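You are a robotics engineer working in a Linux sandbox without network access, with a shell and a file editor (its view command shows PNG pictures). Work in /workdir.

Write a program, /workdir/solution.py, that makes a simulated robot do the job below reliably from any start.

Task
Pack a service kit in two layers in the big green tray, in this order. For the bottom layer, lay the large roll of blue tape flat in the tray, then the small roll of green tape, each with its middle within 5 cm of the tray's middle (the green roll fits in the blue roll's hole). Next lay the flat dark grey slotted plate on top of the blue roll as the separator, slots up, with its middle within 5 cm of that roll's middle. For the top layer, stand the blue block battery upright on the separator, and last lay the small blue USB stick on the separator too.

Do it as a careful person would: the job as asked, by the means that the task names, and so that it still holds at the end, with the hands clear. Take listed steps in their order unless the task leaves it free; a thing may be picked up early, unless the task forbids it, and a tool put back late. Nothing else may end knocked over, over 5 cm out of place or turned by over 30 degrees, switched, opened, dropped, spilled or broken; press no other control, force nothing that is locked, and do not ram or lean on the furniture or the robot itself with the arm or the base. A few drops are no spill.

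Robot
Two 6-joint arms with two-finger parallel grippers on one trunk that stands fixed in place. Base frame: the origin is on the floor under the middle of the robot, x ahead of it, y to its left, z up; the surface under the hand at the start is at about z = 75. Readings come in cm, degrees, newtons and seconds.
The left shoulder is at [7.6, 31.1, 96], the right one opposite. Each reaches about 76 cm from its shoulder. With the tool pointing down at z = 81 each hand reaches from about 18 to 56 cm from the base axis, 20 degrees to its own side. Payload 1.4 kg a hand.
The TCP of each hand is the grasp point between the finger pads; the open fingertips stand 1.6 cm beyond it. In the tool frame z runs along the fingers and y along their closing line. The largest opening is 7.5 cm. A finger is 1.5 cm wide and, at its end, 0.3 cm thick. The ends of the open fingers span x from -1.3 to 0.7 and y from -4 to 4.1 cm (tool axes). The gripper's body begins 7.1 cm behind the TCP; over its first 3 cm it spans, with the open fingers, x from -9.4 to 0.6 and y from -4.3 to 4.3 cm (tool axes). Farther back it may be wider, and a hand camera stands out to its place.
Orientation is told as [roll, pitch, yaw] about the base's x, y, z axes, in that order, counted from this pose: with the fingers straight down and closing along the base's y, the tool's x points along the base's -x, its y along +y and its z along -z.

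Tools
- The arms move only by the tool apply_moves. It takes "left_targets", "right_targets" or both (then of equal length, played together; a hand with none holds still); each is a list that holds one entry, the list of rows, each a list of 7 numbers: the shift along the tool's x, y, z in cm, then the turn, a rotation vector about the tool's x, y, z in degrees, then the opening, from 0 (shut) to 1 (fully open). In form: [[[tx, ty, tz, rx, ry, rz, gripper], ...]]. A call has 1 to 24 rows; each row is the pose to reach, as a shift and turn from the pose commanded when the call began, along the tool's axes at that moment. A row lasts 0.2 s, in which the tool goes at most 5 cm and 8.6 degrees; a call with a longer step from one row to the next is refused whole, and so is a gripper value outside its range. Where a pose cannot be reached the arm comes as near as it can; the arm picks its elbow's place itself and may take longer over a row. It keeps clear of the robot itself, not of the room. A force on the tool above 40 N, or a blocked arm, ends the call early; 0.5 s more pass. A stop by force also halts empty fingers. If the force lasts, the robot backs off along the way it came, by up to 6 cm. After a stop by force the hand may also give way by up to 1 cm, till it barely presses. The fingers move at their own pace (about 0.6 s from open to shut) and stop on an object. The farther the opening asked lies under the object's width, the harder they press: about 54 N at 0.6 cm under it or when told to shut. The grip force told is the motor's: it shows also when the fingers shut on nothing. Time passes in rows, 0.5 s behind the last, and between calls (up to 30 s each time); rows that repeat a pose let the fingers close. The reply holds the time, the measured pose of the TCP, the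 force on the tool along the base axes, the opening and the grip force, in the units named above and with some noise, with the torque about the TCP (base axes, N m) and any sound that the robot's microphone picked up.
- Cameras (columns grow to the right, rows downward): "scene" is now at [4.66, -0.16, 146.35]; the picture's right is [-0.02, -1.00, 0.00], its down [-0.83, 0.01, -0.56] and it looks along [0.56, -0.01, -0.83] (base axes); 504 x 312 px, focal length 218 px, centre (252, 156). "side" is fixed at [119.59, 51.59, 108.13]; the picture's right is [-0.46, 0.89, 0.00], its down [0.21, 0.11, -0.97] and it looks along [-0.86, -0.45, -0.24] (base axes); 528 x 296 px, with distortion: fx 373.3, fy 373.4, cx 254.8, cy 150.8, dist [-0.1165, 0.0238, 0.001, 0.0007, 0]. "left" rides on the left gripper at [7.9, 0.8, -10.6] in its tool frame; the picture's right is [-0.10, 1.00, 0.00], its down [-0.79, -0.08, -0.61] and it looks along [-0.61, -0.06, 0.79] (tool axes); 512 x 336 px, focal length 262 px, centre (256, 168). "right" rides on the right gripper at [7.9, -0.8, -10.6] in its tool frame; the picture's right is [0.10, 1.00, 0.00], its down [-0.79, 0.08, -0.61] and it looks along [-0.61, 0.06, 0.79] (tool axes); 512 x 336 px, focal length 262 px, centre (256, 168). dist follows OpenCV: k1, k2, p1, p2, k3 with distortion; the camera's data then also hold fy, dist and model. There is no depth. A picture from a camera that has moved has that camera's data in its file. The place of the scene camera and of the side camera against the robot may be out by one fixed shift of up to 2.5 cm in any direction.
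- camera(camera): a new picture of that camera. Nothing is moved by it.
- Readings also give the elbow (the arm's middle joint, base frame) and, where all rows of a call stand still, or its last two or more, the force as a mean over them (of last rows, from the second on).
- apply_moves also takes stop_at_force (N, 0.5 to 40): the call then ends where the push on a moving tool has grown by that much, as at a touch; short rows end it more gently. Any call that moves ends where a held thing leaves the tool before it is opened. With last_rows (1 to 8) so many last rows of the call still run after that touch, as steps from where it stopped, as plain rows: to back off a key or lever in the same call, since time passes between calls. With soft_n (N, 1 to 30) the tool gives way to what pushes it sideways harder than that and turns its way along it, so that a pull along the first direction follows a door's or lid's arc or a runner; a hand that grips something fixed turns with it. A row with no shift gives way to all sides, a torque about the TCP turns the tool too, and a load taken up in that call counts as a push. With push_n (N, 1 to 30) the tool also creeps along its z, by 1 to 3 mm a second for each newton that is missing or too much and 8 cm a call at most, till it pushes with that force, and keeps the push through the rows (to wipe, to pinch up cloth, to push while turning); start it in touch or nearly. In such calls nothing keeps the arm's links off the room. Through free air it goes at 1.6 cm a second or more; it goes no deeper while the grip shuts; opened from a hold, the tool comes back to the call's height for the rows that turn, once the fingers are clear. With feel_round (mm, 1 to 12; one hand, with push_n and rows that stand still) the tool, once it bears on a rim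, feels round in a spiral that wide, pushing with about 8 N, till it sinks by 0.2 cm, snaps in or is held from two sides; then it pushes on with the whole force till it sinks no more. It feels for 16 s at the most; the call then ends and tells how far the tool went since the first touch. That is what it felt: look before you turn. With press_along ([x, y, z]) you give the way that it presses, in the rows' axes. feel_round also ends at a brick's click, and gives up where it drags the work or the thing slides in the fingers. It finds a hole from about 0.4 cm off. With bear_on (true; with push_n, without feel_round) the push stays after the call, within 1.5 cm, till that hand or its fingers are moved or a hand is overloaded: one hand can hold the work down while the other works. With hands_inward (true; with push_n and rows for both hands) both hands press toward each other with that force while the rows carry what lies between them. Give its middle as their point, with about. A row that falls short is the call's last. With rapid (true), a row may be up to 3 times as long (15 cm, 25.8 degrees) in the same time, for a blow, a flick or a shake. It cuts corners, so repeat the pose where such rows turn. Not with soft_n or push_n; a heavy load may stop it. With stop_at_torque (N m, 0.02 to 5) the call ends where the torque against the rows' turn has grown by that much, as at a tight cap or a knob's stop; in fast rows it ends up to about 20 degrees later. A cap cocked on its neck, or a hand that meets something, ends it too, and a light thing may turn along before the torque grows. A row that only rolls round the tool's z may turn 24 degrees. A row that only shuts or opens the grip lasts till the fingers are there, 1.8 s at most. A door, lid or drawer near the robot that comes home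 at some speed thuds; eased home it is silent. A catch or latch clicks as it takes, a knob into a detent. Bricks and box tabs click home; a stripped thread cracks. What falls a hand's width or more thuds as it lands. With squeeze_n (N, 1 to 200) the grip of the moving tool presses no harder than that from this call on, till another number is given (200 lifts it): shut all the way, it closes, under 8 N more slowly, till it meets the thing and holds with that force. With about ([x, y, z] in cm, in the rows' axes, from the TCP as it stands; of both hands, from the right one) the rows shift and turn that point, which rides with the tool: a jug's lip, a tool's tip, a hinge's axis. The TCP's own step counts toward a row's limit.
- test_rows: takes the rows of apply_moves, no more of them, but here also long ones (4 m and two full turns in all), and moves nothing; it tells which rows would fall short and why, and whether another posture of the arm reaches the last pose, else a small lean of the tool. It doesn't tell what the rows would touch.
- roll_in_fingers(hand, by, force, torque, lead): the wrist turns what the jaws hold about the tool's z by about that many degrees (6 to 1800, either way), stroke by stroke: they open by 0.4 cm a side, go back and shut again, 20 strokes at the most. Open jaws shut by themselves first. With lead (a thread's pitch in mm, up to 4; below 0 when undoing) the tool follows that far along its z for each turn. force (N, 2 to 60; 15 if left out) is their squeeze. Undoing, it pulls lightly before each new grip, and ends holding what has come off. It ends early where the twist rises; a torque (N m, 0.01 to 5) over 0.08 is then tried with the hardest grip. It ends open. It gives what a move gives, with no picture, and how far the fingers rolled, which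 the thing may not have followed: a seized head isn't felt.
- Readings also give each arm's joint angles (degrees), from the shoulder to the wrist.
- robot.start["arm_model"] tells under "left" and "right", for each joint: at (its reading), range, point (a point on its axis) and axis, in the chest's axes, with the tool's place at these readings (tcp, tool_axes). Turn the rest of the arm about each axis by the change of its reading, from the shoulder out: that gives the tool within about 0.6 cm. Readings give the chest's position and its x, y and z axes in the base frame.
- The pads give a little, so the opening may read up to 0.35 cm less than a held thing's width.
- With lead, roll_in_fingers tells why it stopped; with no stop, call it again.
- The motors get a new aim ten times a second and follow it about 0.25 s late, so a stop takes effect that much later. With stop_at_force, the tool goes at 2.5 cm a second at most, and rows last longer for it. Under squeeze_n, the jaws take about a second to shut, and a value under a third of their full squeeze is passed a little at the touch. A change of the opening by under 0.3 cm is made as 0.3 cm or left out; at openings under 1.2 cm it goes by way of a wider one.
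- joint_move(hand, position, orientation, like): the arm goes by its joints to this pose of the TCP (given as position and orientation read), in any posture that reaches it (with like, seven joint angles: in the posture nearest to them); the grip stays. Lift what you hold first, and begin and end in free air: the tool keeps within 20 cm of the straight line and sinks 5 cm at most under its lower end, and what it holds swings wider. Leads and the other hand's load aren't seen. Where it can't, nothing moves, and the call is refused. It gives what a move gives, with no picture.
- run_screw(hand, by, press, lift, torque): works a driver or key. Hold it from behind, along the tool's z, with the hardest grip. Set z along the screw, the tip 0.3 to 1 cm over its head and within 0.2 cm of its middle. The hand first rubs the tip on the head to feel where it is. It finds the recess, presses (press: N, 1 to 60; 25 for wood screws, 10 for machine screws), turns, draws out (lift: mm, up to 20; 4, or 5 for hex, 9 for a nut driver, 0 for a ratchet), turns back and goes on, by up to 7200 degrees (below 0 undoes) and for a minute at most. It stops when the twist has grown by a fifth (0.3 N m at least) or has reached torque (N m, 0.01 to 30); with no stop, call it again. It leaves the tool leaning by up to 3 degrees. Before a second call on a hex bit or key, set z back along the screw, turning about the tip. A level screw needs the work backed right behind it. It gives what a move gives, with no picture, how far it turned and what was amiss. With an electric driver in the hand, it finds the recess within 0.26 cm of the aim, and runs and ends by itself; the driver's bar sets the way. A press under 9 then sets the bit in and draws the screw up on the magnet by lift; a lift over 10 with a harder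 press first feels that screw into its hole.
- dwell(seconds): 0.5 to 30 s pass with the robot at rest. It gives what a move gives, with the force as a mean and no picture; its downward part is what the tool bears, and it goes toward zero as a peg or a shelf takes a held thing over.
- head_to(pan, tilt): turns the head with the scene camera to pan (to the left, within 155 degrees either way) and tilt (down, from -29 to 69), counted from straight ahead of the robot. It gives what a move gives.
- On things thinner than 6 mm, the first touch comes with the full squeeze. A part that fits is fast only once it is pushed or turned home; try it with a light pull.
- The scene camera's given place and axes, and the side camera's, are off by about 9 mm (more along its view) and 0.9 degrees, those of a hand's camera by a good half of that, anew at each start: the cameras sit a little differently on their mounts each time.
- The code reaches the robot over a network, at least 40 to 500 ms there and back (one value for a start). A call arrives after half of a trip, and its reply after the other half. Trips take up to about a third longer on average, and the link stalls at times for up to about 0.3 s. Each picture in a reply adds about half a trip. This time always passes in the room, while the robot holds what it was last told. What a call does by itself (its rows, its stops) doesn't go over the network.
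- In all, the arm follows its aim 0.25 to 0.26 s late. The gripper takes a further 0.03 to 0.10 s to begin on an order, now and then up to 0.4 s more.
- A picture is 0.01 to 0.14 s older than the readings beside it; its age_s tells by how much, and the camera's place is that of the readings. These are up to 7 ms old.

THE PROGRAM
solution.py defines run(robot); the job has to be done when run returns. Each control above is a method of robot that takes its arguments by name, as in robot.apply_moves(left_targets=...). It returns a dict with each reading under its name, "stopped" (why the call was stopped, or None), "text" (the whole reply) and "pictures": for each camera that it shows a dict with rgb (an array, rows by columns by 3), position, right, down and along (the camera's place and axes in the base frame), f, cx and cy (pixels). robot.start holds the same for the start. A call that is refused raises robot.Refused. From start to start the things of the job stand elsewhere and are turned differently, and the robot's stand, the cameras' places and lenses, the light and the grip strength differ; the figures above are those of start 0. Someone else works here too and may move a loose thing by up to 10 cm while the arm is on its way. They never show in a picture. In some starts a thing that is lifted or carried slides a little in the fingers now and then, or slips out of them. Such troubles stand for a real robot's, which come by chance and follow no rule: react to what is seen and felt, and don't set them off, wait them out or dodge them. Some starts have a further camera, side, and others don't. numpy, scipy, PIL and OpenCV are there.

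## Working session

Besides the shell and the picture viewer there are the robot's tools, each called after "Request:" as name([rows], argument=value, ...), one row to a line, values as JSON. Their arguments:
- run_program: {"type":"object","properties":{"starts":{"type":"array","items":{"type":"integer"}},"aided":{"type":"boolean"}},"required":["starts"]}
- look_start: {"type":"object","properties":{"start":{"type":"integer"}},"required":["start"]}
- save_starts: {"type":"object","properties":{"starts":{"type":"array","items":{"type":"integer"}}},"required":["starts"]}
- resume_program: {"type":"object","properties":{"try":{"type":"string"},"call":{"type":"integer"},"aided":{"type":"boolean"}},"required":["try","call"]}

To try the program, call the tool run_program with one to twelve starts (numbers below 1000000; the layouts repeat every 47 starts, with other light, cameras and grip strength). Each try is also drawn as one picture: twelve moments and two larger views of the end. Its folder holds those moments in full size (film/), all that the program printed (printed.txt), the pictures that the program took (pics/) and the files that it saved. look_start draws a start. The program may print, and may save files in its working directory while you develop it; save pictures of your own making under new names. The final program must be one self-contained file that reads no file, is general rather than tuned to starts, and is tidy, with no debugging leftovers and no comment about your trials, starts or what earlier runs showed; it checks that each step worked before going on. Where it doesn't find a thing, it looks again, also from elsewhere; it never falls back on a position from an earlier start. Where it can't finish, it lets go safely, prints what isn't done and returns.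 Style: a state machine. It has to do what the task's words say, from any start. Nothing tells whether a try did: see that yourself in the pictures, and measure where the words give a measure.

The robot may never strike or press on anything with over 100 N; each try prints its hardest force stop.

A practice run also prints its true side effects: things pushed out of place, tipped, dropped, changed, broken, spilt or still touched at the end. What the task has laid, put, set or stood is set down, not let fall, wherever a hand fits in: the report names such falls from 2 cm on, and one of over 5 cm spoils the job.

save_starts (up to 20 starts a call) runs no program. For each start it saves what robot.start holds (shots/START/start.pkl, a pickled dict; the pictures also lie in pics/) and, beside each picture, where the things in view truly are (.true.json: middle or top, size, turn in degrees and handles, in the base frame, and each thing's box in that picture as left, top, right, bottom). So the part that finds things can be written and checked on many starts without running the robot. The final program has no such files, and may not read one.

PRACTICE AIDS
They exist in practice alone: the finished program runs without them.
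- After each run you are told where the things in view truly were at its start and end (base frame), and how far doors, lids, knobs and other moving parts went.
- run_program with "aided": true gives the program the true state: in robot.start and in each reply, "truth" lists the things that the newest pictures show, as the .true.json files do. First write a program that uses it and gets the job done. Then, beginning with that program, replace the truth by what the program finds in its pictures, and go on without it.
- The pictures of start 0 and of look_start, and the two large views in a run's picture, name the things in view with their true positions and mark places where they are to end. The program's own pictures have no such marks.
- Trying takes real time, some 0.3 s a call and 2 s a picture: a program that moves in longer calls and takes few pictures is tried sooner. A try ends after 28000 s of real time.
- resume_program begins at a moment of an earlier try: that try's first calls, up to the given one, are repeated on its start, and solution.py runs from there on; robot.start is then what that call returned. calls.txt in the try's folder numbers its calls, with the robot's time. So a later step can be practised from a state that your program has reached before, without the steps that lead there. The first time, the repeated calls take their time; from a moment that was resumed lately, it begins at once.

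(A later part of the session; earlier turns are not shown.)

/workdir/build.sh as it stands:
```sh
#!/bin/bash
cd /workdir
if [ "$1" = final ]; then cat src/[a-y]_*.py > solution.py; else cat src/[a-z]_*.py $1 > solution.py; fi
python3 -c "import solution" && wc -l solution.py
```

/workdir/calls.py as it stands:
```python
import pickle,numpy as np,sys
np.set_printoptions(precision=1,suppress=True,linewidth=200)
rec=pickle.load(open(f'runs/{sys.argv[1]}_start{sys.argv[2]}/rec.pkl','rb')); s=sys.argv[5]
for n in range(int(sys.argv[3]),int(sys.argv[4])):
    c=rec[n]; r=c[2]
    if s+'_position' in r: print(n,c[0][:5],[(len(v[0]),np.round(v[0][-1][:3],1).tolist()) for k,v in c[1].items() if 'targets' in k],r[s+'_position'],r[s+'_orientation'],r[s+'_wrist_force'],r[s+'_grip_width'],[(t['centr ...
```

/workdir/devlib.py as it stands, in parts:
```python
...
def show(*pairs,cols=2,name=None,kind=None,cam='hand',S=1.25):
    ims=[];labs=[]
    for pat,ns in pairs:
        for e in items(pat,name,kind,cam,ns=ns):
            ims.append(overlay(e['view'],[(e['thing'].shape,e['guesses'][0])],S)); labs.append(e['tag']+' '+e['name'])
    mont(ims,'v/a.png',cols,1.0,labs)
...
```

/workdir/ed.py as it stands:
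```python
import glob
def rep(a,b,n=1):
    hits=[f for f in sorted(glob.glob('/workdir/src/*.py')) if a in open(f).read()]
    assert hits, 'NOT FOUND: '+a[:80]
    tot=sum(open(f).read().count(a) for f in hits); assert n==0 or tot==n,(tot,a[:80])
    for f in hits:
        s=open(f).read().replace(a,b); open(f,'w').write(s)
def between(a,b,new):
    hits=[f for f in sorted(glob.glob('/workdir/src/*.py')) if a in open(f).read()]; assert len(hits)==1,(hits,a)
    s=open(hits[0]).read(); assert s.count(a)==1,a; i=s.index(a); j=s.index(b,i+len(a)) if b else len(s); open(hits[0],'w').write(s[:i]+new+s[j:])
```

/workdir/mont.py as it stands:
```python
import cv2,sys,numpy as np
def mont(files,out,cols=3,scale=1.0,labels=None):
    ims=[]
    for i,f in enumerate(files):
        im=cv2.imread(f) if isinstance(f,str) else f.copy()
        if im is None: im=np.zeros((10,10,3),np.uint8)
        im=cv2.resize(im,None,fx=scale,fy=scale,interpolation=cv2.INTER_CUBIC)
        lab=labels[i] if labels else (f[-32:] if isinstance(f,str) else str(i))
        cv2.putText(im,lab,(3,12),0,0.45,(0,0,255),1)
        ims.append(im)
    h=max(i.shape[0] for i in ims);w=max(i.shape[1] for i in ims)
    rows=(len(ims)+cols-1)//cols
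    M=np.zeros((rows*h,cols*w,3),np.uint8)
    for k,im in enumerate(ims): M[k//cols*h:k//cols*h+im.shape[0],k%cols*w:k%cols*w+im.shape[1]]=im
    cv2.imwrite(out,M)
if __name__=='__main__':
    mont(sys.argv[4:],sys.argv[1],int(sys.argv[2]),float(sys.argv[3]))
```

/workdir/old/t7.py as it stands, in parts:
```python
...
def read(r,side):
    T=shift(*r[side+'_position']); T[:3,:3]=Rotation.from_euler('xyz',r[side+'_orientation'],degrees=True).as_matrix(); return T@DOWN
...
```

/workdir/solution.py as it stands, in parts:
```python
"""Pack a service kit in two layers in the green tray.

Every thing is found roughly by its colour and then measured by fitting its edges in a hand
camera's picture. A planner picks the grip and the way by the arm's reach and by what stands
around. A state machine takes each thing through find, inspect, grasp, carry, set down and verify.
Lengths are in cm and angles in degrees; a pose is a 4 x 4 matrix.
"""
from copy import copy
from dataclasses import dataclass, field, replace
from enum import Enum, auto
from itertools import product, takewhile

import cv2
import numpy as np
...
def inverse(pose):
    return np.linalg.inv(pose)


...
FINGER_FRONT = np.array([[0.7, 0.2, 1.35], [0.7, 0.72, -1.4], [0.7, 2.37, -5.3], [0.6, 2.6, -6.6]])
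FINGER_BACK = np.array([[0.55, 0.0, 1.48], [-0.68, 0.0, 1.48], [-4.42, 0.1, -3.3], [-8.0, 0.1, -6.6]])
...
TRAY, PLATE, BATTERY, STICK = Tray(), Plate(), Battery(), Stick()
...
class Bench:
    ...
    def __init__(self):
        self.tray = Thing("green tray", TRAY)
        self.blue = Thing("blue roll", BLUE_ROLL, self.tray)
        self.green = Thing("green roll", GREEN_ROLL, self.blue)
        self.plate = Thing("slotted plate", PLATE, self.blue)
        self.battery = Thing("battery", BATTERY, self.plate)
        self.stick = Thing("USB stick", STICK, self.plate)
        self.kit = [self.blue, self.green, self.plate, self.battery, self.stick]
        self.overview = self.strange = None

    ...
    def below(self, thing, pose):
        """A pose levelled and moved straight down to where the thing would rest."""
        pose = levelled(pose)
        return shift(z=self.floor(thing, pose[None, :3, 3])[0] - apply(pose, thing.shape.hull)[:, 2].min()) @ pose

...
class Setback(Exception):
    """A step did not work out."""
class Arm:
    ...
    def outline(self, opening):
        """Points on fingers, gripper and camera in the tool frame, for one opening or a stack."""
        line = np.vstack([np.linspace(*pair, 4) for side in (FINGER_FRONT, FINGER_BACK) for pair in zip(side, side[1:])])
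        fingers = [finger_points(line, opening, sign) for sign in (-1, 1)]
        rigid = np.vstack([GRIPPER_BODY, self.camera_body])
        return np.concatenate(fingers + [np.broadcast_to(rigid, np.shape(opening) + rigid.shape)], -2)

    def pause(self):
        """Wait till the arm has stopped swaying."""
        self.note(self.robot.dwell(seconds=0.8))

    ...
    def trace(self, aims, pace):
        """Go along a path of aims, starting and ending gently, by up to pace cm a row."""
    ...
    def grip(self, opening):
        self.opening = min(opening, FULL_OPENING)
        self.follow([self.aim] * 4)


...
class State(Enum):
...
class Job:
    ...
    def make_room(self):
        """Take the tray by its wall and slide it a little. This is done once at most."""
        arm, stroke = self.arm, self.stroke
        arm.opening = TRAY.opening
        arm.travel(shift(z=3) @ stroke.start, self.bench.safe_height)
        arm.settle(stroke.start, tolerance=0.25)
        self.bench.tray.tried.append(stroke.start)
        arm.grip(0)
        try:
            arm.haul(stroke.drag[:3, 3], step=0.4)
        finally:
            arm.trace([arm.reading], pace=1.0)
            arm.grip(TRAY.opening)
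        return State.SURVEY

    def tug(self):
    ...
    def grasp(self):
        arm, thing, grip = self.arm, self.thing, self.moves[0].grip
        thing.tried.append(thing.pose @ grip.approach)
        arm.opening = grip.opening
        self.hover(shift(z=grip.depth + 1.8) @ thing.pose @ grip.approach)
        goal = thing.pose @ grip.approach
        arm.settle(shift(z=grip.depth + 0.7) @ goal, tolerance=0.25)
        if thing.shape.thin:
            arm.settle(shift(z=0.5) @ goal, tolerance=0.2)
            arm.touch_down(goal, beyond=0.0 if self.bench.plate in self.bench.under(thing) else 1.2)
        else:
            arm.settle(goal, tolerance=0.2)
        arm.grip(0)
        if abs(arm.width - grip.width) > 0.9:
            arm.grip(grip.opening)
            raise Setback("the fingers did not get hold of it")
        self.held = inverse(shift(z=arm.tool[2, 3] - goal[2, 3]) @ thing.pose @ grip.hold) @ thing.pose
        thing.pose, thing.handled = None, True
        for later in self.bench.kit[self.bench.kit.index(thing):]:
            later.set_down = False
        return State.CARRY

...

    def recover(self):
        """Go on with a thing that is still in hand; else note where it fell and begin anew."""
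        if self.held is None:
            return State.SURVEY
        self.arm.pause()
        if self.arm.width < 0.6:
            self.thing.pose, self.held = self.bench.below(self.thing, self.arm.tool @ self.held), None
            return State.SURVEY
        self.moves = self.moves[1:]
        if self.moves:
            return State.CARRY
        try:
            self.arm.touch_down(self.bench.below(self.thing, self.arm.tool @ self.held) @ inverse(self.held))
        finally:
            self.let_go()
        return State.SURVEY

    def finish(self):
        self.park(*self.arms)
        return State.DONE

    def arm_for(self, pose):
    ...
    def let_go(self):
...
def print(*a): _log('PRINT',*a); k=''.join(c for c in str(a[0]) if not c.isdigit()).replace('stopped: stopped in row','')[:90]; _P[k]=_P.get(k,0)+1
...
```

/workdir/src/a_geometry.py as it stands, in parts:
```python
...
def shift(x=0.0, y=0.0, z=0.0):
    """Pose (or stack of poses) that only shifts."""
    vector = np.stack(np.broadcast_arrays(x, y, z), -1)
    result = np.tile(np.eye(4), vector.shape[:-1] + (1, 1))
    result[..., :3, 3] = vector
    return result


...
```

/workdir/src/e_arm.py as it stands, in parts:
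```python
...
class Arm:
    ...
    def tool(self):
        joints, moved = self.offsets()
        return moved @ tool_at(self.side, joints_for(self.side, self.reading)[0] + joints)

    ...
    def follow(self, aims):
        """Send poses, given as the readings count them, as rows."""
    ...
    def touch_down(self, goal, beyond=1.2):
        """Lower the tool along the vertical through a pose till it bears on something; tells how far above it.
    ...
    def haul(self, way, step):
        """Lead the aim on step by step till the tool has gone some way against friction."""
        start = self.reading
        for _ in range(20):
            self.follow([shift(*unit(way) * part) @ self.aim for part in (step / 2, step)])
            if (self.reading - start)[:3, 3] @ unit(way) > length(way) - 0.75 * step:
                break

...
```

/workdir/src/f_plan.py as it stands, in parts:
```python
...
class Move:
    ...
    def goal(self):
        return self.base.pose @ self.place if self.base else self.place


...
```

```bash
cd /workdir && python3 calls.py 021 123 207 224 right 'usb stick';  python3 calls.py 021 122 72 87 left 'insulating tape'; cat > t32.py <<'EOF'
from devlib import *
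show(('021_start123',[204,208,263]),name='USB stick',S=1.25)
EOF
python3 t32.py
```

```text
207 dwell [] [70.78, -24.91, 80.79] [5.1, -42.2, -21.5] [-9.6, -1.6, 0.5] 6.6 [([70.2, -24.7, 75.4], 136.0, 0)]
209 apply [(4, [1.2, -0.3, 0.8])] [69.91, -24.99, 77.73] [3.5, -40.9, -20.7] [9.1, 1.2, -1.7] 6.6 [([70.2, -24.7, 75.4], 136.0, 0)]
210 apply [(4, [-1.1, 0.2, -0.7])] [70.42, -24.93, 79.24] [4.7, -42.0, -21.9] [-2.7, -0.6, -1.0] 6.6 [([70.2, -24.7, 75.4], 136.0, 0)]
211 apply [(3, [0.7, -0.1, 0.7])] [70.41, -25.09, 78.53] [4.7, -42.0, -22.0] [5.9, 0.3, -0.9] 6.6 [([70.2, -24.7, 75.4], 136.0, 0)]
212 apply [(2, [0.2, 0.1, 0.1])] [70.28, -25.07, 77.86] [4.8, -41.9, -21.9] [7.5, 1.2, -0.8] 6.6 [([70.2, -24.7, 75.4], 136.0, 0)]
213 apply [(2, [-0.3, 0.1, -0.2])] [70.55, -24.95, 78.21] [5.2, -42.6, -22.1] [7.5, 1.5, -2.0] 6.6 [([70.2, -24.7, 75.4], 136.0, 0)]
214 apply [(1, [0.2, -0.0, 0.1])] [70.36, -24.91, 77.85] [5.0, -42.3, -22.0] [9.6, 1.4, -0.7] 6.6 [([70.2, -24.7, 75.4], 136.0, 0)]
215 apply [(1, [0.1, -0.0, 0.2])] [70.37, -24.94, 77.8] [5.0, -42.3, -22.0] [8.0, 0.8, -0.1] 6.6 [([70.2, -24.7, 75.4], 136.0, 0)]
216 apply [(1, [0.1, -0.0, 0.2])] [70.35, -24.9, 77.77] [4.9, -42.3, -21.9] [1.4, 0.1, 0.7] 6.6 [([70.2, -24.7, 75.4], 136.0, 0)]
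217 apply [(1, [0.1, -0.0, 0.2])] [70.37, -24.99, 77.77] [4.9, -42.3, -22.0] [8.9, 1.3, -0.1] 6.6 [([70.2, -24.7, 75.4], 136.0, 0)]
218 apply [(1, [0.1, -0.0, 0.2])] [70.38, -25.02, 77.75] [4.9, -42.4, -22.0] [10.0, 2.0, 1.2] 6.6 [([70.2, -24.7, 75.4], 136.0, 0)]
219 apply [(1, [0.1, 0.0, 0.1])] [70.35, -24.97, 77.78] [5.0, -42.6, -22.1] [11.9, 1.6, 0.6] 6.6 [([70.2, -24.7, 75.4], 136.0, 0)]
220 apply [(1, [-0.4, 0.0, -0.4])] [70.32, -25.03, 77.8] [5.0, -42.6, -22.1] [1.8, -0.1, -0.3] 6.6 [([70.2, -24.7, 75.4], 136.0, 0)]
221 apply [(4, [-0.0, 0.0, 0.0])] [70.88, -25.11, 78.6] [5.5, -43.7, -22.6] [8.0, 1.4, 1.0] 0.0 [([70.3, -24.7, 75.4], 135.0, 0)]
222 apply [(4, [-0.0, 0.0, 0.0])] [70.88, -24.99, 78.64] [5.9, -43.6, -22.7] [2.8, 0.2, -0.8] 6.6 [([70.2, -24.7, 75.4], 135.0, 0)]
223 apply [(10, [-6.5, 0.3, -8.3])] [69.57, -25.06, 87.56] [5.3, -42.9, -22.2] [6.7, 0.4, -1.1] 6.6 [([70.2, -24.7, 75.4], 135.0, 0)]
72 apply [(2, [0.1, -0.0, 0.2])] [45.03, -5.27, 81.27] [0.1, -14.1, -59.8] [1.4, -1.5, -0.7] 1.42 [([46.9, -4.5, 79.6], -32.0, 1)]
73 apply [(2, [0.1, -0.0, 0.2])] [44.99, -5.23, 81.15] [-0.1, -14.0, -60.2] [-3.8, 3.9, -2.0] 1.4 [([46.8, -4.5, 79.5], -32.0, 0)]
74 apply [(1, [0.1, 0.0, 0.2])] [45.03, -5.27, 81.17] [0.0, -14.2, -60.2] [2.2, -3.1, -0.9] 1.4 [([46.9, -4.6, 79.6], -32.0, 0)]
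75 apply [(1, [0.1, -0.0, 0.2])] [45.07, -5.29, 81.15] [0.0, -14.3, -60.2] [0.5, -1.6, -0.6] 1.4 [([46.9, -4.6, 79.6], -32.0, 1)]
76 apply [(1, [0.1, -0.0, 0.2])] [44.99, -5.17, 80.71] [-0.1, -14.1, -60.1] [5.1, -5.3, 0.8] 1.4 [([46.8, -4.5, 79.1], -32.0, 0)]
77 apply [(1, [0.0, -0.0, 0.2])] [45.04, -5.22, 80.68] [0.0, -14.3, -60.2] [2.9, -2.1, -0.6] 1.4 [([46.9, -4.5, 79.1], -32.0, 1)]
78 apply [(1, [0.1, -0.0, 0.2])] [45.01, -5.17, 80.43] [0.0, -14.2, -60.1] [3.2, -3.2, -0.8] 1.4 [([46.8, -4.5, 78.8], -32.0, 1)]
79 apply [(1, [0.0, -0.0, 0.2])] [44.93, -5.08, 80.08] [-0.1, -14.1, -60.1] [5.8, -4.8, -0.5] 1.4 [([46.8, -4.4, 78.4], -32.0, 0)]
80 apply [(1, [-0.0, -0.0, 0.2])] [44.96, -5.11, 80.06] [-0.1, -14.1, -60.1] [-3.5, 3.2, 0.2] 1.4 [([46.8, -4.4, 78.5], -32.0, 1)]
81 apply [(1, [0.0, -0.0, 0.2])] [44.94, -5.26, 80.04] [0.0, -14.3, -60.2] [-9.3, 7.8, 0.1] 1.4 [([46.9, -4.5, 78.5], -32.0, 1)]
82 apply [(1, [0.1, 0.0, 0.2])] [45.1, -5.25, 80.07] [0.1, -14.6, -60.2] [-0.8, -0.5, -0.1] 1.4 [([47.0, -4.5, 78.5], -32.0, 1)]
83 apply [(1, [0.1, -0.0, 0.2])] [45.13, -5.29, 79.94] [0.2, -14.8, -60.2] [-4.9, 3.2, 0.6] 1.4 [([47.0, -4.6, 78.4], -32.0, 1)]
84 apply [(1, [0.1, -0.0, 0.2])] [45.15, -5.34, 79.94] [0.2, -14.9, -60.2] [1.2, -2.4, 1.0] 1.4 [([47.1, -4.6, 78.4], -32.0, 1)]
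85 apply [(1, [-0.2, -0.0, -0.6])] [45.07, -5.25, 79.98] [0.1, -14.6, -60.2] [5.0, -3.3, -0.9] 1.4 [([46.9, -4.5, 78.4], -32.0, 1)]
86 dwell [] [45.07, -5.24, 79.95] [0.1, -14.6, -60.2] [-2.7, 1.6, -0.3] 1.4 [([46.9, -4.5, 78.4], -32.0, 1)]
```

View /workdir/v/a.png

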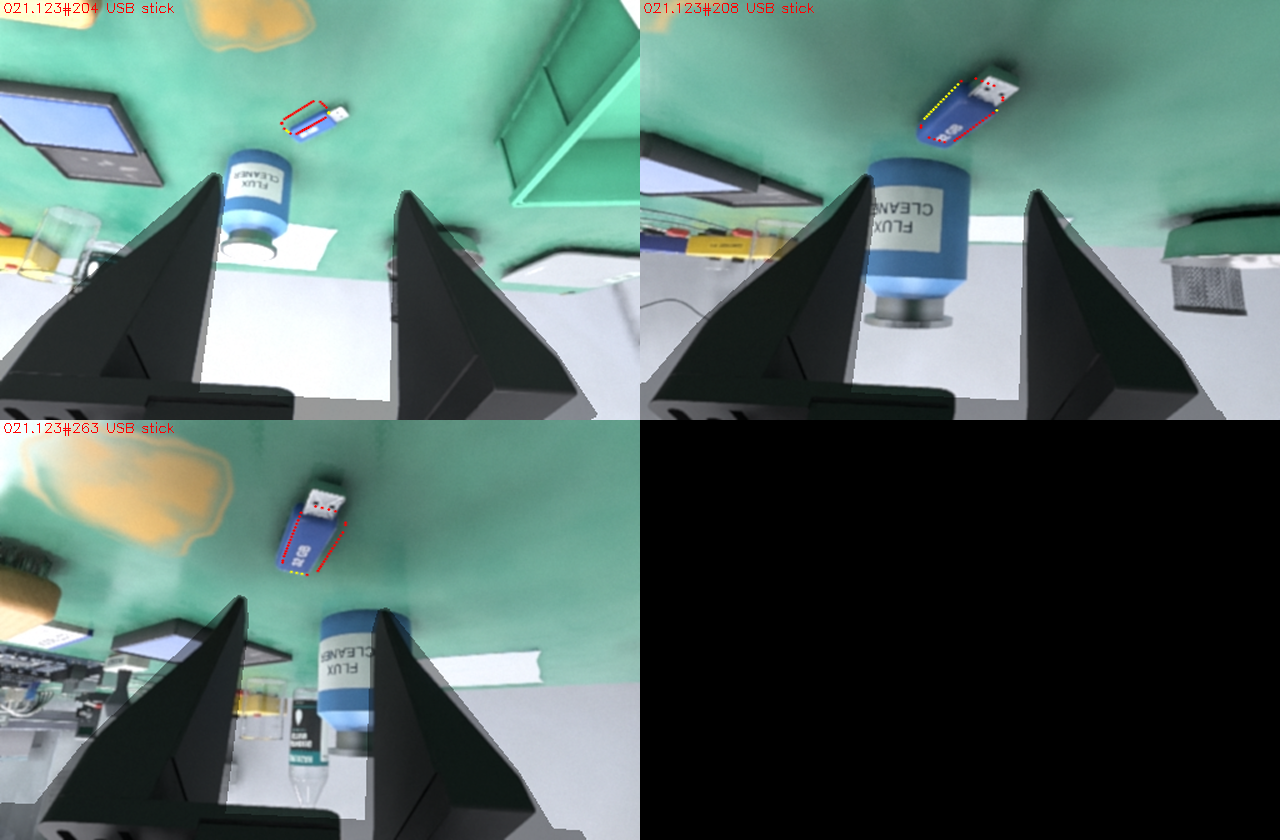

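```bash
cd /workdir && cat > /tmp/e4.py <<'EOF'
import sys; sys.path.insert(0,'/workdir')
from ed import *
between('    def touch_down(self, goal, beyond=1.2):','    def haul(self','''    def touch_down(self, goal, beyond=1.2):
        """Lower the tool along the vertical through a pose till it bears on something; tells how far above it.

        It has to stall for longer than a sticking joint would make it.
        """
        heights = [self.tool[2, 3] - goal[2, 3]]
        while heights[-1] > -beyond:
            aside = np.clip(0.4 * (goal - self.tool)[:2, 3], -0.08, 0.08)
            self.follow([shift(*aside, -0.2) @ self.aim])
            heights.append(self.tool[2, 3] - goal[2, 3])
            patience = 5 if heights[-1] < min(heights[0] - 0.15, 0.8) else 9
            if len(heights) > patience and heights[-patience - 1] - heights[-1] < 0.03 * patience:
                break
        return heights[-1]

''')
EOF
python3 /tmp/e4.py && ./build.sh; awk 'length>120{print FILENAME": "FNR": "length}' src/[a-y]*; python3 -m pyflakes --version; python3 -m pylint --version; python3 -m flake8 --version
```

```text
1705 solution.py
src/e_arm.py: 67: 121
python3.13: No module named pyflakes
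python3.13: No module named pylint
python3.13: No module named flake8
```

```bash
cd /workdir && grep -h -A4 "MAKE_ROOM" runs/018*/log.txt | grep "grip 0"; cat > /tmp/e5.py <<'EOF'
import sys; sys.path.insert(0,'/workdir')
from ed import *
rep('self.overview = self.strange = None','self.overview = None  # the head\'s view, in which only things other than the job\'s are left clear')
rep('''        line = np.vstack([np.linspace(*pair, 4) for side in (FINGER_FRONT, FINGER_BACK) for pair in zip(side, side[1:])])
''','''        line = np.vstack([np.linspace(*ends, 4) for rim in (FINGER_FRONT, FINGER_BACK) for ends in zip(rim, rim[1:])])
''')
rep('''        try:
            arm.haul(stroke.drag[:3, 3], step=0.4)
        finally:
            arm.trace([arm.reading], pace=1.0)
            arm.grip(TRAY.opening)
''','''        if abs(arm.width - TRAY.wall) > 0.55:
            raise Setback("the fingers did not get hold of the tray")
        arm.haul(stroke.drag[:3, 3], step=0.4)
        arm.trace([arm.reading], pace=1.0)
        arm.grip(TRAY.opening)
''')
rep('''            arm.grip(grip.opening)
            raise Setback("the fingers did not get hold of it")''','''            raise Setback("the fingers did not get hold of it")''')
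between('    def recover(self):','    def finish(self)','''    def recover(self):
        """Go on with a thing that is still in hand; else let go or note where it fell, and begin anew."""
        bench, arm, thing = self.bench, self.arm, self.thing
        if self.held is None:
            if arm.opening == 0 and arm.width > 0.15:
                arm.grip(arm.width + thing.shape.release)
            return State.SURVEY
        arm.pause()
        if arm.width < 0.6:
            thing.pose, self.held = bench.below(thing, arm.tool @ self.held), None
            return State.SURVEY
        self.moves = self.moves[1:]
        if self.moves:
            return State.CARRY
        try:
            arm.touch_down(bench.below(thing, arm.tool @ self.held) @ inverse(self.held))
        finally:
            self.let_go()
        return State.SURVEY

''')
between('"""Pack a service kit','from copy import','''"""Pack a service kit in two layers in the green tray.

Every thing is found roughly by its colour and then measured by fitting its edges in a hand
camera's picture. A planner picks the grip and the way by the arm's reach and by what stands
around. A state machine (Job) takes each thing in turn through

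    SURVEY -> INSPECT -> PLAN -> GRASP -> CARRY -> SET_DOWN -> VERIFY.

A thing that can't be gripped where it lies is freed first (TUG, MAKE_ROOM), and any step that
doesn't work out leads to RECOVER and from there to another attempt.
Lengths are in cm and angles in degrees; a pose is a 4 x 4 matrix.
"""
''')
EOF
python3 /tmp/e5.py && ./build.sh final && python3 - <<'EOF'
import ast,re,collections
s=open('/workdir/solution.py').read(); t=ast.parse(s)
words=collections.Counter(re.findall(r'[A-Za-z_]\w*',s))
for n in ast.walk(t):
    names=[]
    if isinstance(n,(ast.FunctionDef,ast.ClassDef)): names=[n.name]
    elif isinstance(n,ast.Name) and isinstance(n.ctx,ast.Store): names=[n.id]
    elif isinstance(n,ast.Attribute) and isinstance(n.ctx,ast.Store): names=[n.attr]
    elif isinstance(n,ast.alias): names=[n.asname or n.name]
    for x in names:
        if words[x]<2: print('unused',x)
    if isinstance(n,ast.FunctionDef):
        st={m.id for m in ast.walk(n) if isinstance(m,ast.Name) and isinstance(m.ctx,ast.Store)}|{a.arg for a in n.args.args}
        ld={m.id for m in ast.walk(n) if isinstance(m,ast.Name) and isinstance(m.ctx,ast.Load)}
        if st-ld-{'self','_'}: print(n.name,st-ld-{'self','_'})
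EOF
awk 'length>120{print FILENAME": "FNR": "length}' src/[a-y]*; ./build.sh
```

```text
[271]   grip 0.00 0.38
[258]   grip 0.00 0.37
[180]   grip 0.00 0.37
[181]   grip 0.00 0.38
1636 solution.py
unused __getitem__
edges {'eye', 'fine'}
looks_right {'pose', 'view'}
right_way_round {'view'}
edges {'fine'}
grips {'pose'}
edges {'fine'}
grips {'pose'}
grips {'pose'}
edges {'fine'}
unused __eq__
unused survey
unused inspect
unused plan
unused make_room
unused grasp
unused carry
unused verify
unused recover
unused finish
1712 solution.py
```

Request:
run_program(starts=[123,126,127,128,129,141,142,143,144,146,147,148], aided=true)

```text
start 123: the program ran to its end; ended at 391 s after 254 calls; force stops 0; side effects: none; picture: runs/022_start123/film.png
truly, at the start (base frame, cm): masking tape middle [56.1, 34.8, 76.2], turned -20.0 degrees; pass crate top [47.0, 2.0, 75.4], turned 14.0 degrees; insulating tape middle [35.6, 31.8, 75.9], turned -83.0 degrees; memory tray middle [40.3, -37.4, 75.5], turned 167.0 degrees; block battery middle [51.7, -33.0, 77.4], turned 149.0 degrees; usb stick middle [70.2, -24.7, 75.4], turned 136.0 degrees; pass tray middle [47.0, 2.0, 78.5], turned 14.0 degrees
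truly, at the end (base frame, cm): masking tape middle [45.6, 1.1, 76.6], turned -66.0 degrees; pass crate top [47.0, 2.0, 75.4], turned 14.0 degrees; insulating tape middle [45.2, 1.0, 76.3], turned -117.0 degrees; memory tray middle [45.6, 0.6, 78.4], turned -160.0 degrees; block battery middle [46.4, 2.8, 81.3], turned -160.0 degrees; usb stick middle [43.5, -1.7, 79.4], turned -158.0 degrees; bench brush middle [60.0, -43.0, 76.7], turned -90.0 degrees; lot book middle [60.5, -57.0, 75.3], turned -90.0 degrees
truly, parts that move: parts scale tare button slides from 0 (shut) to 2 (open) mm: -0 at the start, -0 to -0 on the way, -0 at the end

start 126: the program ran to its end; ended at 443 s after 262 calls; force stops 0; side effects: none; picture: runs/022_start126/film.png
truly, at the start (base frame, cm): masking tape middle [53.7, 43.6, 76.2], turned 136.0 degrees; pass crate top [42.0, 9.7, 75.4], turned 1.0 degrees; insulating tape middle [36.6, 40.5, 75.9], turned 1.0 degrees; memory tray middle [35.9, -43.8, 75.5], turned -167.0 degrees; block battery middle [44.8, -17.8, 77.4], turned 92.0 degrees; usb stick middle [71.0, -10.0, 75.4], turned 45.0 degrees; pass tray middle [42.0, 9.7, 78.5], turned 1.0 degrees; bench brush middle [60.0, -38.0, 76.7], turned -90.0 degrees
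truly, at the end (base frame, cm): masking tape middle [40.4, 7.8, 76.6], turned 80.0 degrees; pass crate top [42.0, 9.7, 75.4], turned 1.0 degrees; insulating tape middle [39.9, 7.6, 76.3], turned -55.0 degrees; memory tray middle [40.1, 7.6, 78.4], turned -115.0 degrees; block battery middle [43.0, 9.8, 81.3], turned 156.0 degrees; usb stick middle [39.7, 5.5, 79.4], turned 20.0 degrees; bench brush middle [60.0, -38.0, 76.7], turned -90.0 degrees; pass tray middle [42.0, 9.7, 78.5], turned 1.0 degrees; lot book middle [60.5, -52.0, 75.3], turned -90.0 degrees
truly, parts that move: parts scale tare button slides from 0 (shut) to 2 (open) mm: -0 at the start, -0 to -0 on the way, -0 at the end

start 127: the program ran to its end; ended at 586 s after 289 calls; force stops 0; side effects: none; picture: runs/022_start127/film.png
truly, at the start (base frame, cm): masking tape middle [54.8, 36.8, 76.2], turned 109.0 degrees; pass crate top [42.0, 5.0, 75.4], turned -90.0 degrees; insulating tape middle [40.5, 32.7, 75.9], turned -73.0 degrees; memory tray middle [36.1, -35.2, 75.5], turned 150.0 degrees; block battery middle [54.6, -18.3, 77.4], turned -126.0 degrees; usb stick middle [65.5, -16.7, 75.4], turned 85.0 degrees; pass tray middle [42.0, 5.0, 78.5], turned -90.0 degrees; bench brush middle [60.0, -38.0, 76.7], turned -90.0 degrees
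truly, at the end (base frame, cm): masking tape middle [42.0, 5.3, 76.6], turned 63.0 degrees; pass crate top [42.0, 5.0, 75.4], turned -90.0 degrees; insulating tape middle [41.6, 5.1, 76.3], turned -100.0 degrees; memory tray middle [42.2, 4.7, 78.4], turned -135.0 degrees; block battery middle [43.0, 8.3, 81.3], turned -134.0 degrees; usb stick middle [40.4, 4.1, 79.4], turned 91.0 degrees; bench brush middle [60.0, -38.0, 76.7], turned -90.0 degrees; lot book middle [60.5, -52.0, 75.3], turned -90.0 degrees
truly, parts that move: parts scale tare button slides from 0 (shut) to 2 (open) mm: -0 at the start, -0 to -0 on the way, -0 at the end
2x battery, grasp: the fingers did not get hold of it | 1x battery, tug: the right hand is held up

start 128: the program ran to its end; ended at 395 s after 270 calls; force stops 0; side effects: none; picture: runs/022_start128/film.png
truly, at the start (base frame, cm): masking tape middle [56.1, 41.8, 76.2], turned -116.0 degrees; pass crate top [45.1, 11.0, 75.4], turned 20.0 degrees; insulating tape middle [33.6, 42.7, 75.9], turned 125.0 degrees; memory tray middle [38.8, -31.0, 75.5], turned -155.0 degrees; block battery middle [53.4, -20.9, 77.4], turned -87.0 degrees; usb stick middle [63.9, -13.9, 75.4], turned -133.0 degrees; pass tray middle [45.1, 11.0, 78.5], turned 20.0 degrees
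truly, at the end (base frame, cm): masking tape middle [43.8, 9.3, 76.6], turned -172.0 degrees; pass crate top [45.1, 11.0, 75.4], turned 20.0 degrees; insulating tape middle [43.4, 9.2, 76.3], turned 72.0 degrees; memory tray middle [44.7, 8.2, 78.4], turned -161.0 degrees; block battery middle [45.7, 10.6, 81.3], turned -71.0 degrees; usb stick middle [40.6, 9.8, 79.4], turned -114.0 degrees; bench brush middle [60.0, -33.0, 76.7], turned -90.0 degrees; lot book middle [60.5, -47.0, 75.3], turned -90.0 degrees; pass tray middle [45.1, 11.0, 78.5], turned 20.0 degrees
truly, parts that move: parts scale tare button slides from 0 (shut) to 2 (open) mm: -0 at the start, -0 to -0 on the way, -0 at the end
1x blue roll, grasp: it is no longer where it was | 1x slotted plate, verify: it is not seen to lie as it should

start 129: the program ran to its end; ended at 883 s after 479 calls; force stops 0; side effects: none; picture: runs/022_start129/film.png
truly, at the start (base frame, cm): masking tape middle [55.1, 39.3, 76.2], turned -168.0 degrees; pass crate top [51.1, 6.8, 75.4], turned 2.0 degrees; insulating tape middle [41.1, 43.5, 75.9], turned 150.0 degrees; memory tray middle [38.0, -36.4, 75.5], turned 136.0 degrees; block battery middle [51.6, -16.5, 77.4], turned 150.0 degrees; usb stick middle [63.5, -18.7, 75.4], turned 108.0 degrees; pass tray middle [51.1, 6.8, 78.5], turned 2.0 degrees; bench brush middle [60.0, -38.0, 76.7], turned -90.0 degrees
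truly, at the end (base frame, cm): masking tape middle [49.9, 5.3, 76.6], turned 153.0 degrees; pass crate top [51.1, 6.8, 75.4], turned 2.0 degrees; insulating tape middle [49.5, 5.1, 76.3], turned 102.0 degrees; memory tray middle [50.2, 4.6, 78.4], turned -116.0 degrees; block battery middle [53.3, 6.8, 81.3], turned -144.0 degrees; usb stick middle [48.8, 3.2, 79.4], turned 126.0 degrees; bench brush middle [60.0, -38.0, 76.7], turned -90.0 degrees; lot book middle [60.5, -52.0, 75.3], turned -90.0 degrees
truly, parts that move: parts scale tare button slides from 0 (shut) to 2 (open) mm: -0 at the start, -0 to -0 on the way, -0 at the end
1x slotted plate, carry: stopped in row  (right hand): the held thing left the tool; the comm | 7x slotted plate, tug: the right arm does not follow its aim

start 141: the program ran to its end; ended at 730 s after 453 calls; force stops 0; side effects: none; picture: runs/022_start141/film.png
truly, at the start (base frame, cm): masking tape middle [52.3, 47.5, 76.2], turned -169.0 degrees; pass crate top [45.0, 14.5, 75.4], turned 84.0 degrees; insulating tape middle [40.3, 42.5, 75.9], turned -85.0 degrees; memory tray middle [37.6, -22.3, 75.5], turned 98.0 degrees; block battery middle [52.6, -27.1, 77.4], turned 144.0 degrees; usb stick middle [65.0, -21.8, 75.4], turned 137.0 degrees; pass tray middle [45.0, 14.5, 78.5], turned 84.0 degrees
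truly, at the end (base frame, cm): masking tape middle [42.9, 12.6, 76.6], turned 139.0 degrees; pass crate top [45.0, 14.5, 75.4], turned 84.0 degrees; insulating tape middle [42.4, 12.4, 76.3], turned -137.0 degrees; memory tray middle [43.3, 12.2, 78.4], turned 22.0 degrees; block battery middle [45.7, 15.3, 81.3], turned -128.0 degrees; usb stick middle [40.3, 9.6, 79.4], turned -90.0 degrees; pass tray middle [45.0, 14.5, 78.5], turned 84.0 degrees; bench brush middle [60.0, -33.0, 76.7], turned -90.0 degrees; lot book middle [60.5, -47.0, 75.3], turned -90.0 degrees
truly, parts that move: parts scale tare button slides from 0 (shut) to 2 (open) mm: -0 at the start, -0 to -0 on the way, -0 at the end
2x slotted plate, grasp: it is no longer where it was | 5x slotted plate, tug: the right arm does not follow its aim | 1x battery, set_down: the slotted plate is not where it was | 1x USB stick, verify: it is not seen to lie as it should

start 142: the program ran to its end; ended at 367 s after 267 calls; force stops 0; side effects: none; picture: runs/022_start142/film.png
truly, at the start (base frame, cm): masking tape middle [54.4, 27.2, 76.2], turned 92.0 degrees; pass crate top [48.5, -1.9, 75.4], turned -95.0 degrees; insulating tape middle [40.3, 29.0, 75.9], turned 29.0 degrees; memory tray middle [38.4, -44.3, 75.5], turned -177.0 degrees; block battery middle [63.2, -35.1, 77.4], turned -131.0 degrees; usb stick middle [69.3, -27.9, 75.4], turned -118.0 degrees; pass tray middle [48.5, -1.9, 78.5], turned -95.0 degrees; bench brush middle [60.0, -43.0, 76.7], turned -90.0 degrees
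truly, at the end (base frame, cm): masking tape middle [48.0, -2.4, 76.6], turned 88.0 degrees; pass crate top [48.5, -1.9, 75.4], turned -95.0 degrees; insulating tape middle [47.7, -2.6, 76.3], turned -22.0 degrees; memory tray middle [48.1, -3.2, 78.4], turned -148.0 degrees; block battery middle [50.0, 0.1, 81.3], turned -57.0 degrees; usb stick middle [49.2, -6.2, 79.4], turned 166.0 degrees; bench brush middle [60.0, -43.0, 76.7], turned -90.0 degrees; lot book middle [60.5, -57.0, 75.3], turned -90.0 degrees
truly, parts that move: parts scale tare button slides from 0 (shut) to 2 (open) mm: -0 at the start, -0 to -0 on the way, -0 at the end
1x green roll, grasp: it is no longer where it was

start 143: the program ran to its end; ended at 356 s after 261 calls; force stops 0; side effects: none; picture: runs/022_start143/film.png
truly, at the start (base frame, cm): masking tape middle [71.8, 30.5, 76.2], turned -115.0 degrees; pass crate top [48.1, 3.7, 75.4], turned -8.0 degrees; insulating tape middle [43.3, 33.9, 75.9], turned 29.0 degrees; memory tray middle [42.8, -23.3, 75.5], turned 88.0 degrees; block battery middle [56.7, -35.1, 77.4], turned 127.0 degrees; usb stick middle [73.7, -20.7, 75.4], turned 179.0 degrees; pass tray middle [48.1, 3.7, 78.5], turned -8.0 degrees
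truly, at the end (base frame, cm): masking tape middle [46.5, 1.6, 76.6], turned -136.0 degrees; pass crate top [48.1, 3.7, 75.4], turned -8.0 degrees; insulating tape middle [46.4, 2.0, 76.3], turned -11.0 degrees; memory tray middle [47.2, 1.2, 78.4], turned 55.0 degrees; block battery middle [50.4, 3.0, 81.3], turned -125.0 degrees; usb stick middle [47.0, -3.2, 79.4], turned 165.0 degrees
truly, parts that move: parts scale tare button slides from 0 (shut) to 2 (open) mm: -0 at the start, -0 to -0 on the way, -0 at the end

start 144: the program ran to its end; ended at 407 s after 276 calls; force stops 0; side effects: none; picture: runs/022_start144/film.png
truly, at the start (base frame, cm): masking tape middle [63.8, 45.2, 76.2], turned -76.0 degrees; pass crate top [50.1, 4.7, 75.4], turned 12.0 degrees; insulating tape middle [43.4, 34.0, 75.9], turned 26.0 degrees; memory tray middle [39.9, -37.8, 75.5], turned -157.0 degrees; block battery middle [54.1, -35.0, 77.4], turned -93.0 degrees; usb stick middle [75.4, -32.1, 75.4], turned 87.0 degrees; pass tray middle [50.1, 4.7, 78.5], turned 12.0 degrees; bench brush middle [65.0, -38.0, 76.7], turned -90.0 degrees
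truly, at the end (base frame, cm): masking tape middle [49.0, 3.1, 76.6], turned -125.0 degrees; pass crate top [50.1, 4.7, 75.4], turned 12.0 degrees; insulating tape middle [48.9, 3.6, 76.3], turned -13.0 degrees; memory tray middle [49.7, 3.4, 78.4], turned -168.0 degrees; block battery middle [52.9, 2.6, 81.3], turned -79.0 degrees; usb stick middle [49.7, 0.3, 79.4], turned 124.0 degrees
truly, parts that move: parts scale tare button slides from 0 (shut) to 2 (open) mm: -0 at the start, -0 to -0 on the way, -0 at the end

start 146: the program ran to its end; ended at 352 s after 261 calls; force stops 0; side effects: none; picture: runs/022_start146/film.png
truly, at the start (base frame, cm): masking tape middle [57.9, 39.9, 76.2], turned -128.0 degrees; pass crate top [51.4, 10.5, 75.4], turned 178.0 degrees; insulating tape middle [37.9, 35.0, 75.9], turned 84.0 degrees; memory tray middle [41.4, -31.6, 75.5], turned 176.0 degrees; block battery middle [55.0, -28.3, 77.4], turned -157.0 degrees; usb stick middle [73.6, -16.6, 75.4], turned -21.0 degrees; pass tray middle [51.4, 10.5, 78.5], turned 178.0 degrees
truly, at the end (base frame, cm): masking tape middle [50.2, 8.8, 76.6], turned -162.0 degrees; pass crate top [51.4, 10.5, 75.4], turned 178.0 degrees; insulating tape middle [50.2, 9.2, 76.3], turned 51.0 degrees; memory tray middle [49.9, 8.5, 78.4], turned -122.0 degrees; block battery middle [50.1, 12.2, 81.3], turned -121.0 degrees; usb stick middle [49.0, 6.1, 79.4], turned 13.0 degrees

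start 147: the program ran to its end; ended at 517 s after 324 calls; force stops 0; side effects: none; picture: runs/022_start147/film.png
truly, at the start (base frame, cm): masking tape middle [56.3, 32.7, 76.2], turned -84.0 degrees; pass crate top [37.0, 5.0, 75.4], turned -90.0 degrees; insulating tape middle [35.0, 31.2, 75.9], turned 114.0 degrees; memory tray middle [38.6, -32.2, 75.5], turned -130.0 degrees; block battery middle [54.6, -12.8, 77.4], turned 103.0 degrees; usb stick middle [67.9, -16.3, 75.4], turned 87.0 degrees; pass tray middle [37.0, 5.0, 78.5], turned -90.0 degrees; bench brush middle [55.0, -38.0, 76.7], turned -90.0 degrees
truly, at the end (base frame, cm): masking tape middle [37.3, 4.8, 76.6], turned -128.0 degrees; pass crate top [37.0, 5.0, 75.4], turned -90.0 degrees; insulating tape middle [37.0, 4.6, 76.3], turned 70.0 degrees; memory tray middle [37.5, 4.4, 78.4], turned -136.0 degrees; block battery middle [40.9, 5.4, 81.3], turned 134.0 degrees; usb stick middle [34.8, 3.3, 79.4], turned 112.0 degrees; bench brush middle [55.0, -38.0, 76.7], turned -90.0 degrees; lot book middle [55.5, -52.0, 75.3], turned -90.0 degrees
truly, parts that move: parts scale tare button slides from 0 (shut) to 2 (open) mm: -0 at the start, -0 to -0 on the way, -0 at the end
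1x USB stick, carry: stopped in row  (right hand): the held thing left the tool; the commande

start 148: the program ran to its end; ended at 428 s after 288 calls; force stops 0; side effects: none; picture: runs/022_start148/film.png
truly, at the start (base frame, cm): masking tape middle [52.0, 32.2, 76.2], turned -136.0 degrees; pass crate top [45.8, 0.6, 75.4], turned 179.0 degrees; insulating tape middle [33.2, 24.4, 75.9], turned -38.0 degrees; memory tray middle [38.4, -36.7, 75.5], turned 135.0 degrees; block battery middle [56.4, -23.0, 77.4], turned -100.0 degrees; usb stick middle [59.9, -22.6, 75.4], turned -88.0 degrees; pass tray middle [45.8, 0.6, 78.5], turned 179.0 degrees
truly, at the end (base frame, cm): masking tape middle [45.5, 0.9, 76.6], turned 179.0 degrees; pass crate top [45.8, 0.6, 75.4], turned 179.0 degrees; insulating tape middle [44.9, 0.9, 76.3], turned -67.0 degrees; memory tray middle [45.9, 0.0, 78.4], turned -137.0 degrees; block battery middle [46.9, 3.5, 81.3], turned -46.0 degrees; usb stick middle [44.1, -2.1, 79.4], turned 156.0 degrees; bench brush middle [60.0, -43.0, 76.7], turned -90.0 degrees; lot book middle [60.5, -57.0, 75.3], turned -90.0 degrees
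2x slotted plate, carry: stopped in row  (right hand): the held thing left the tool; the comm
```

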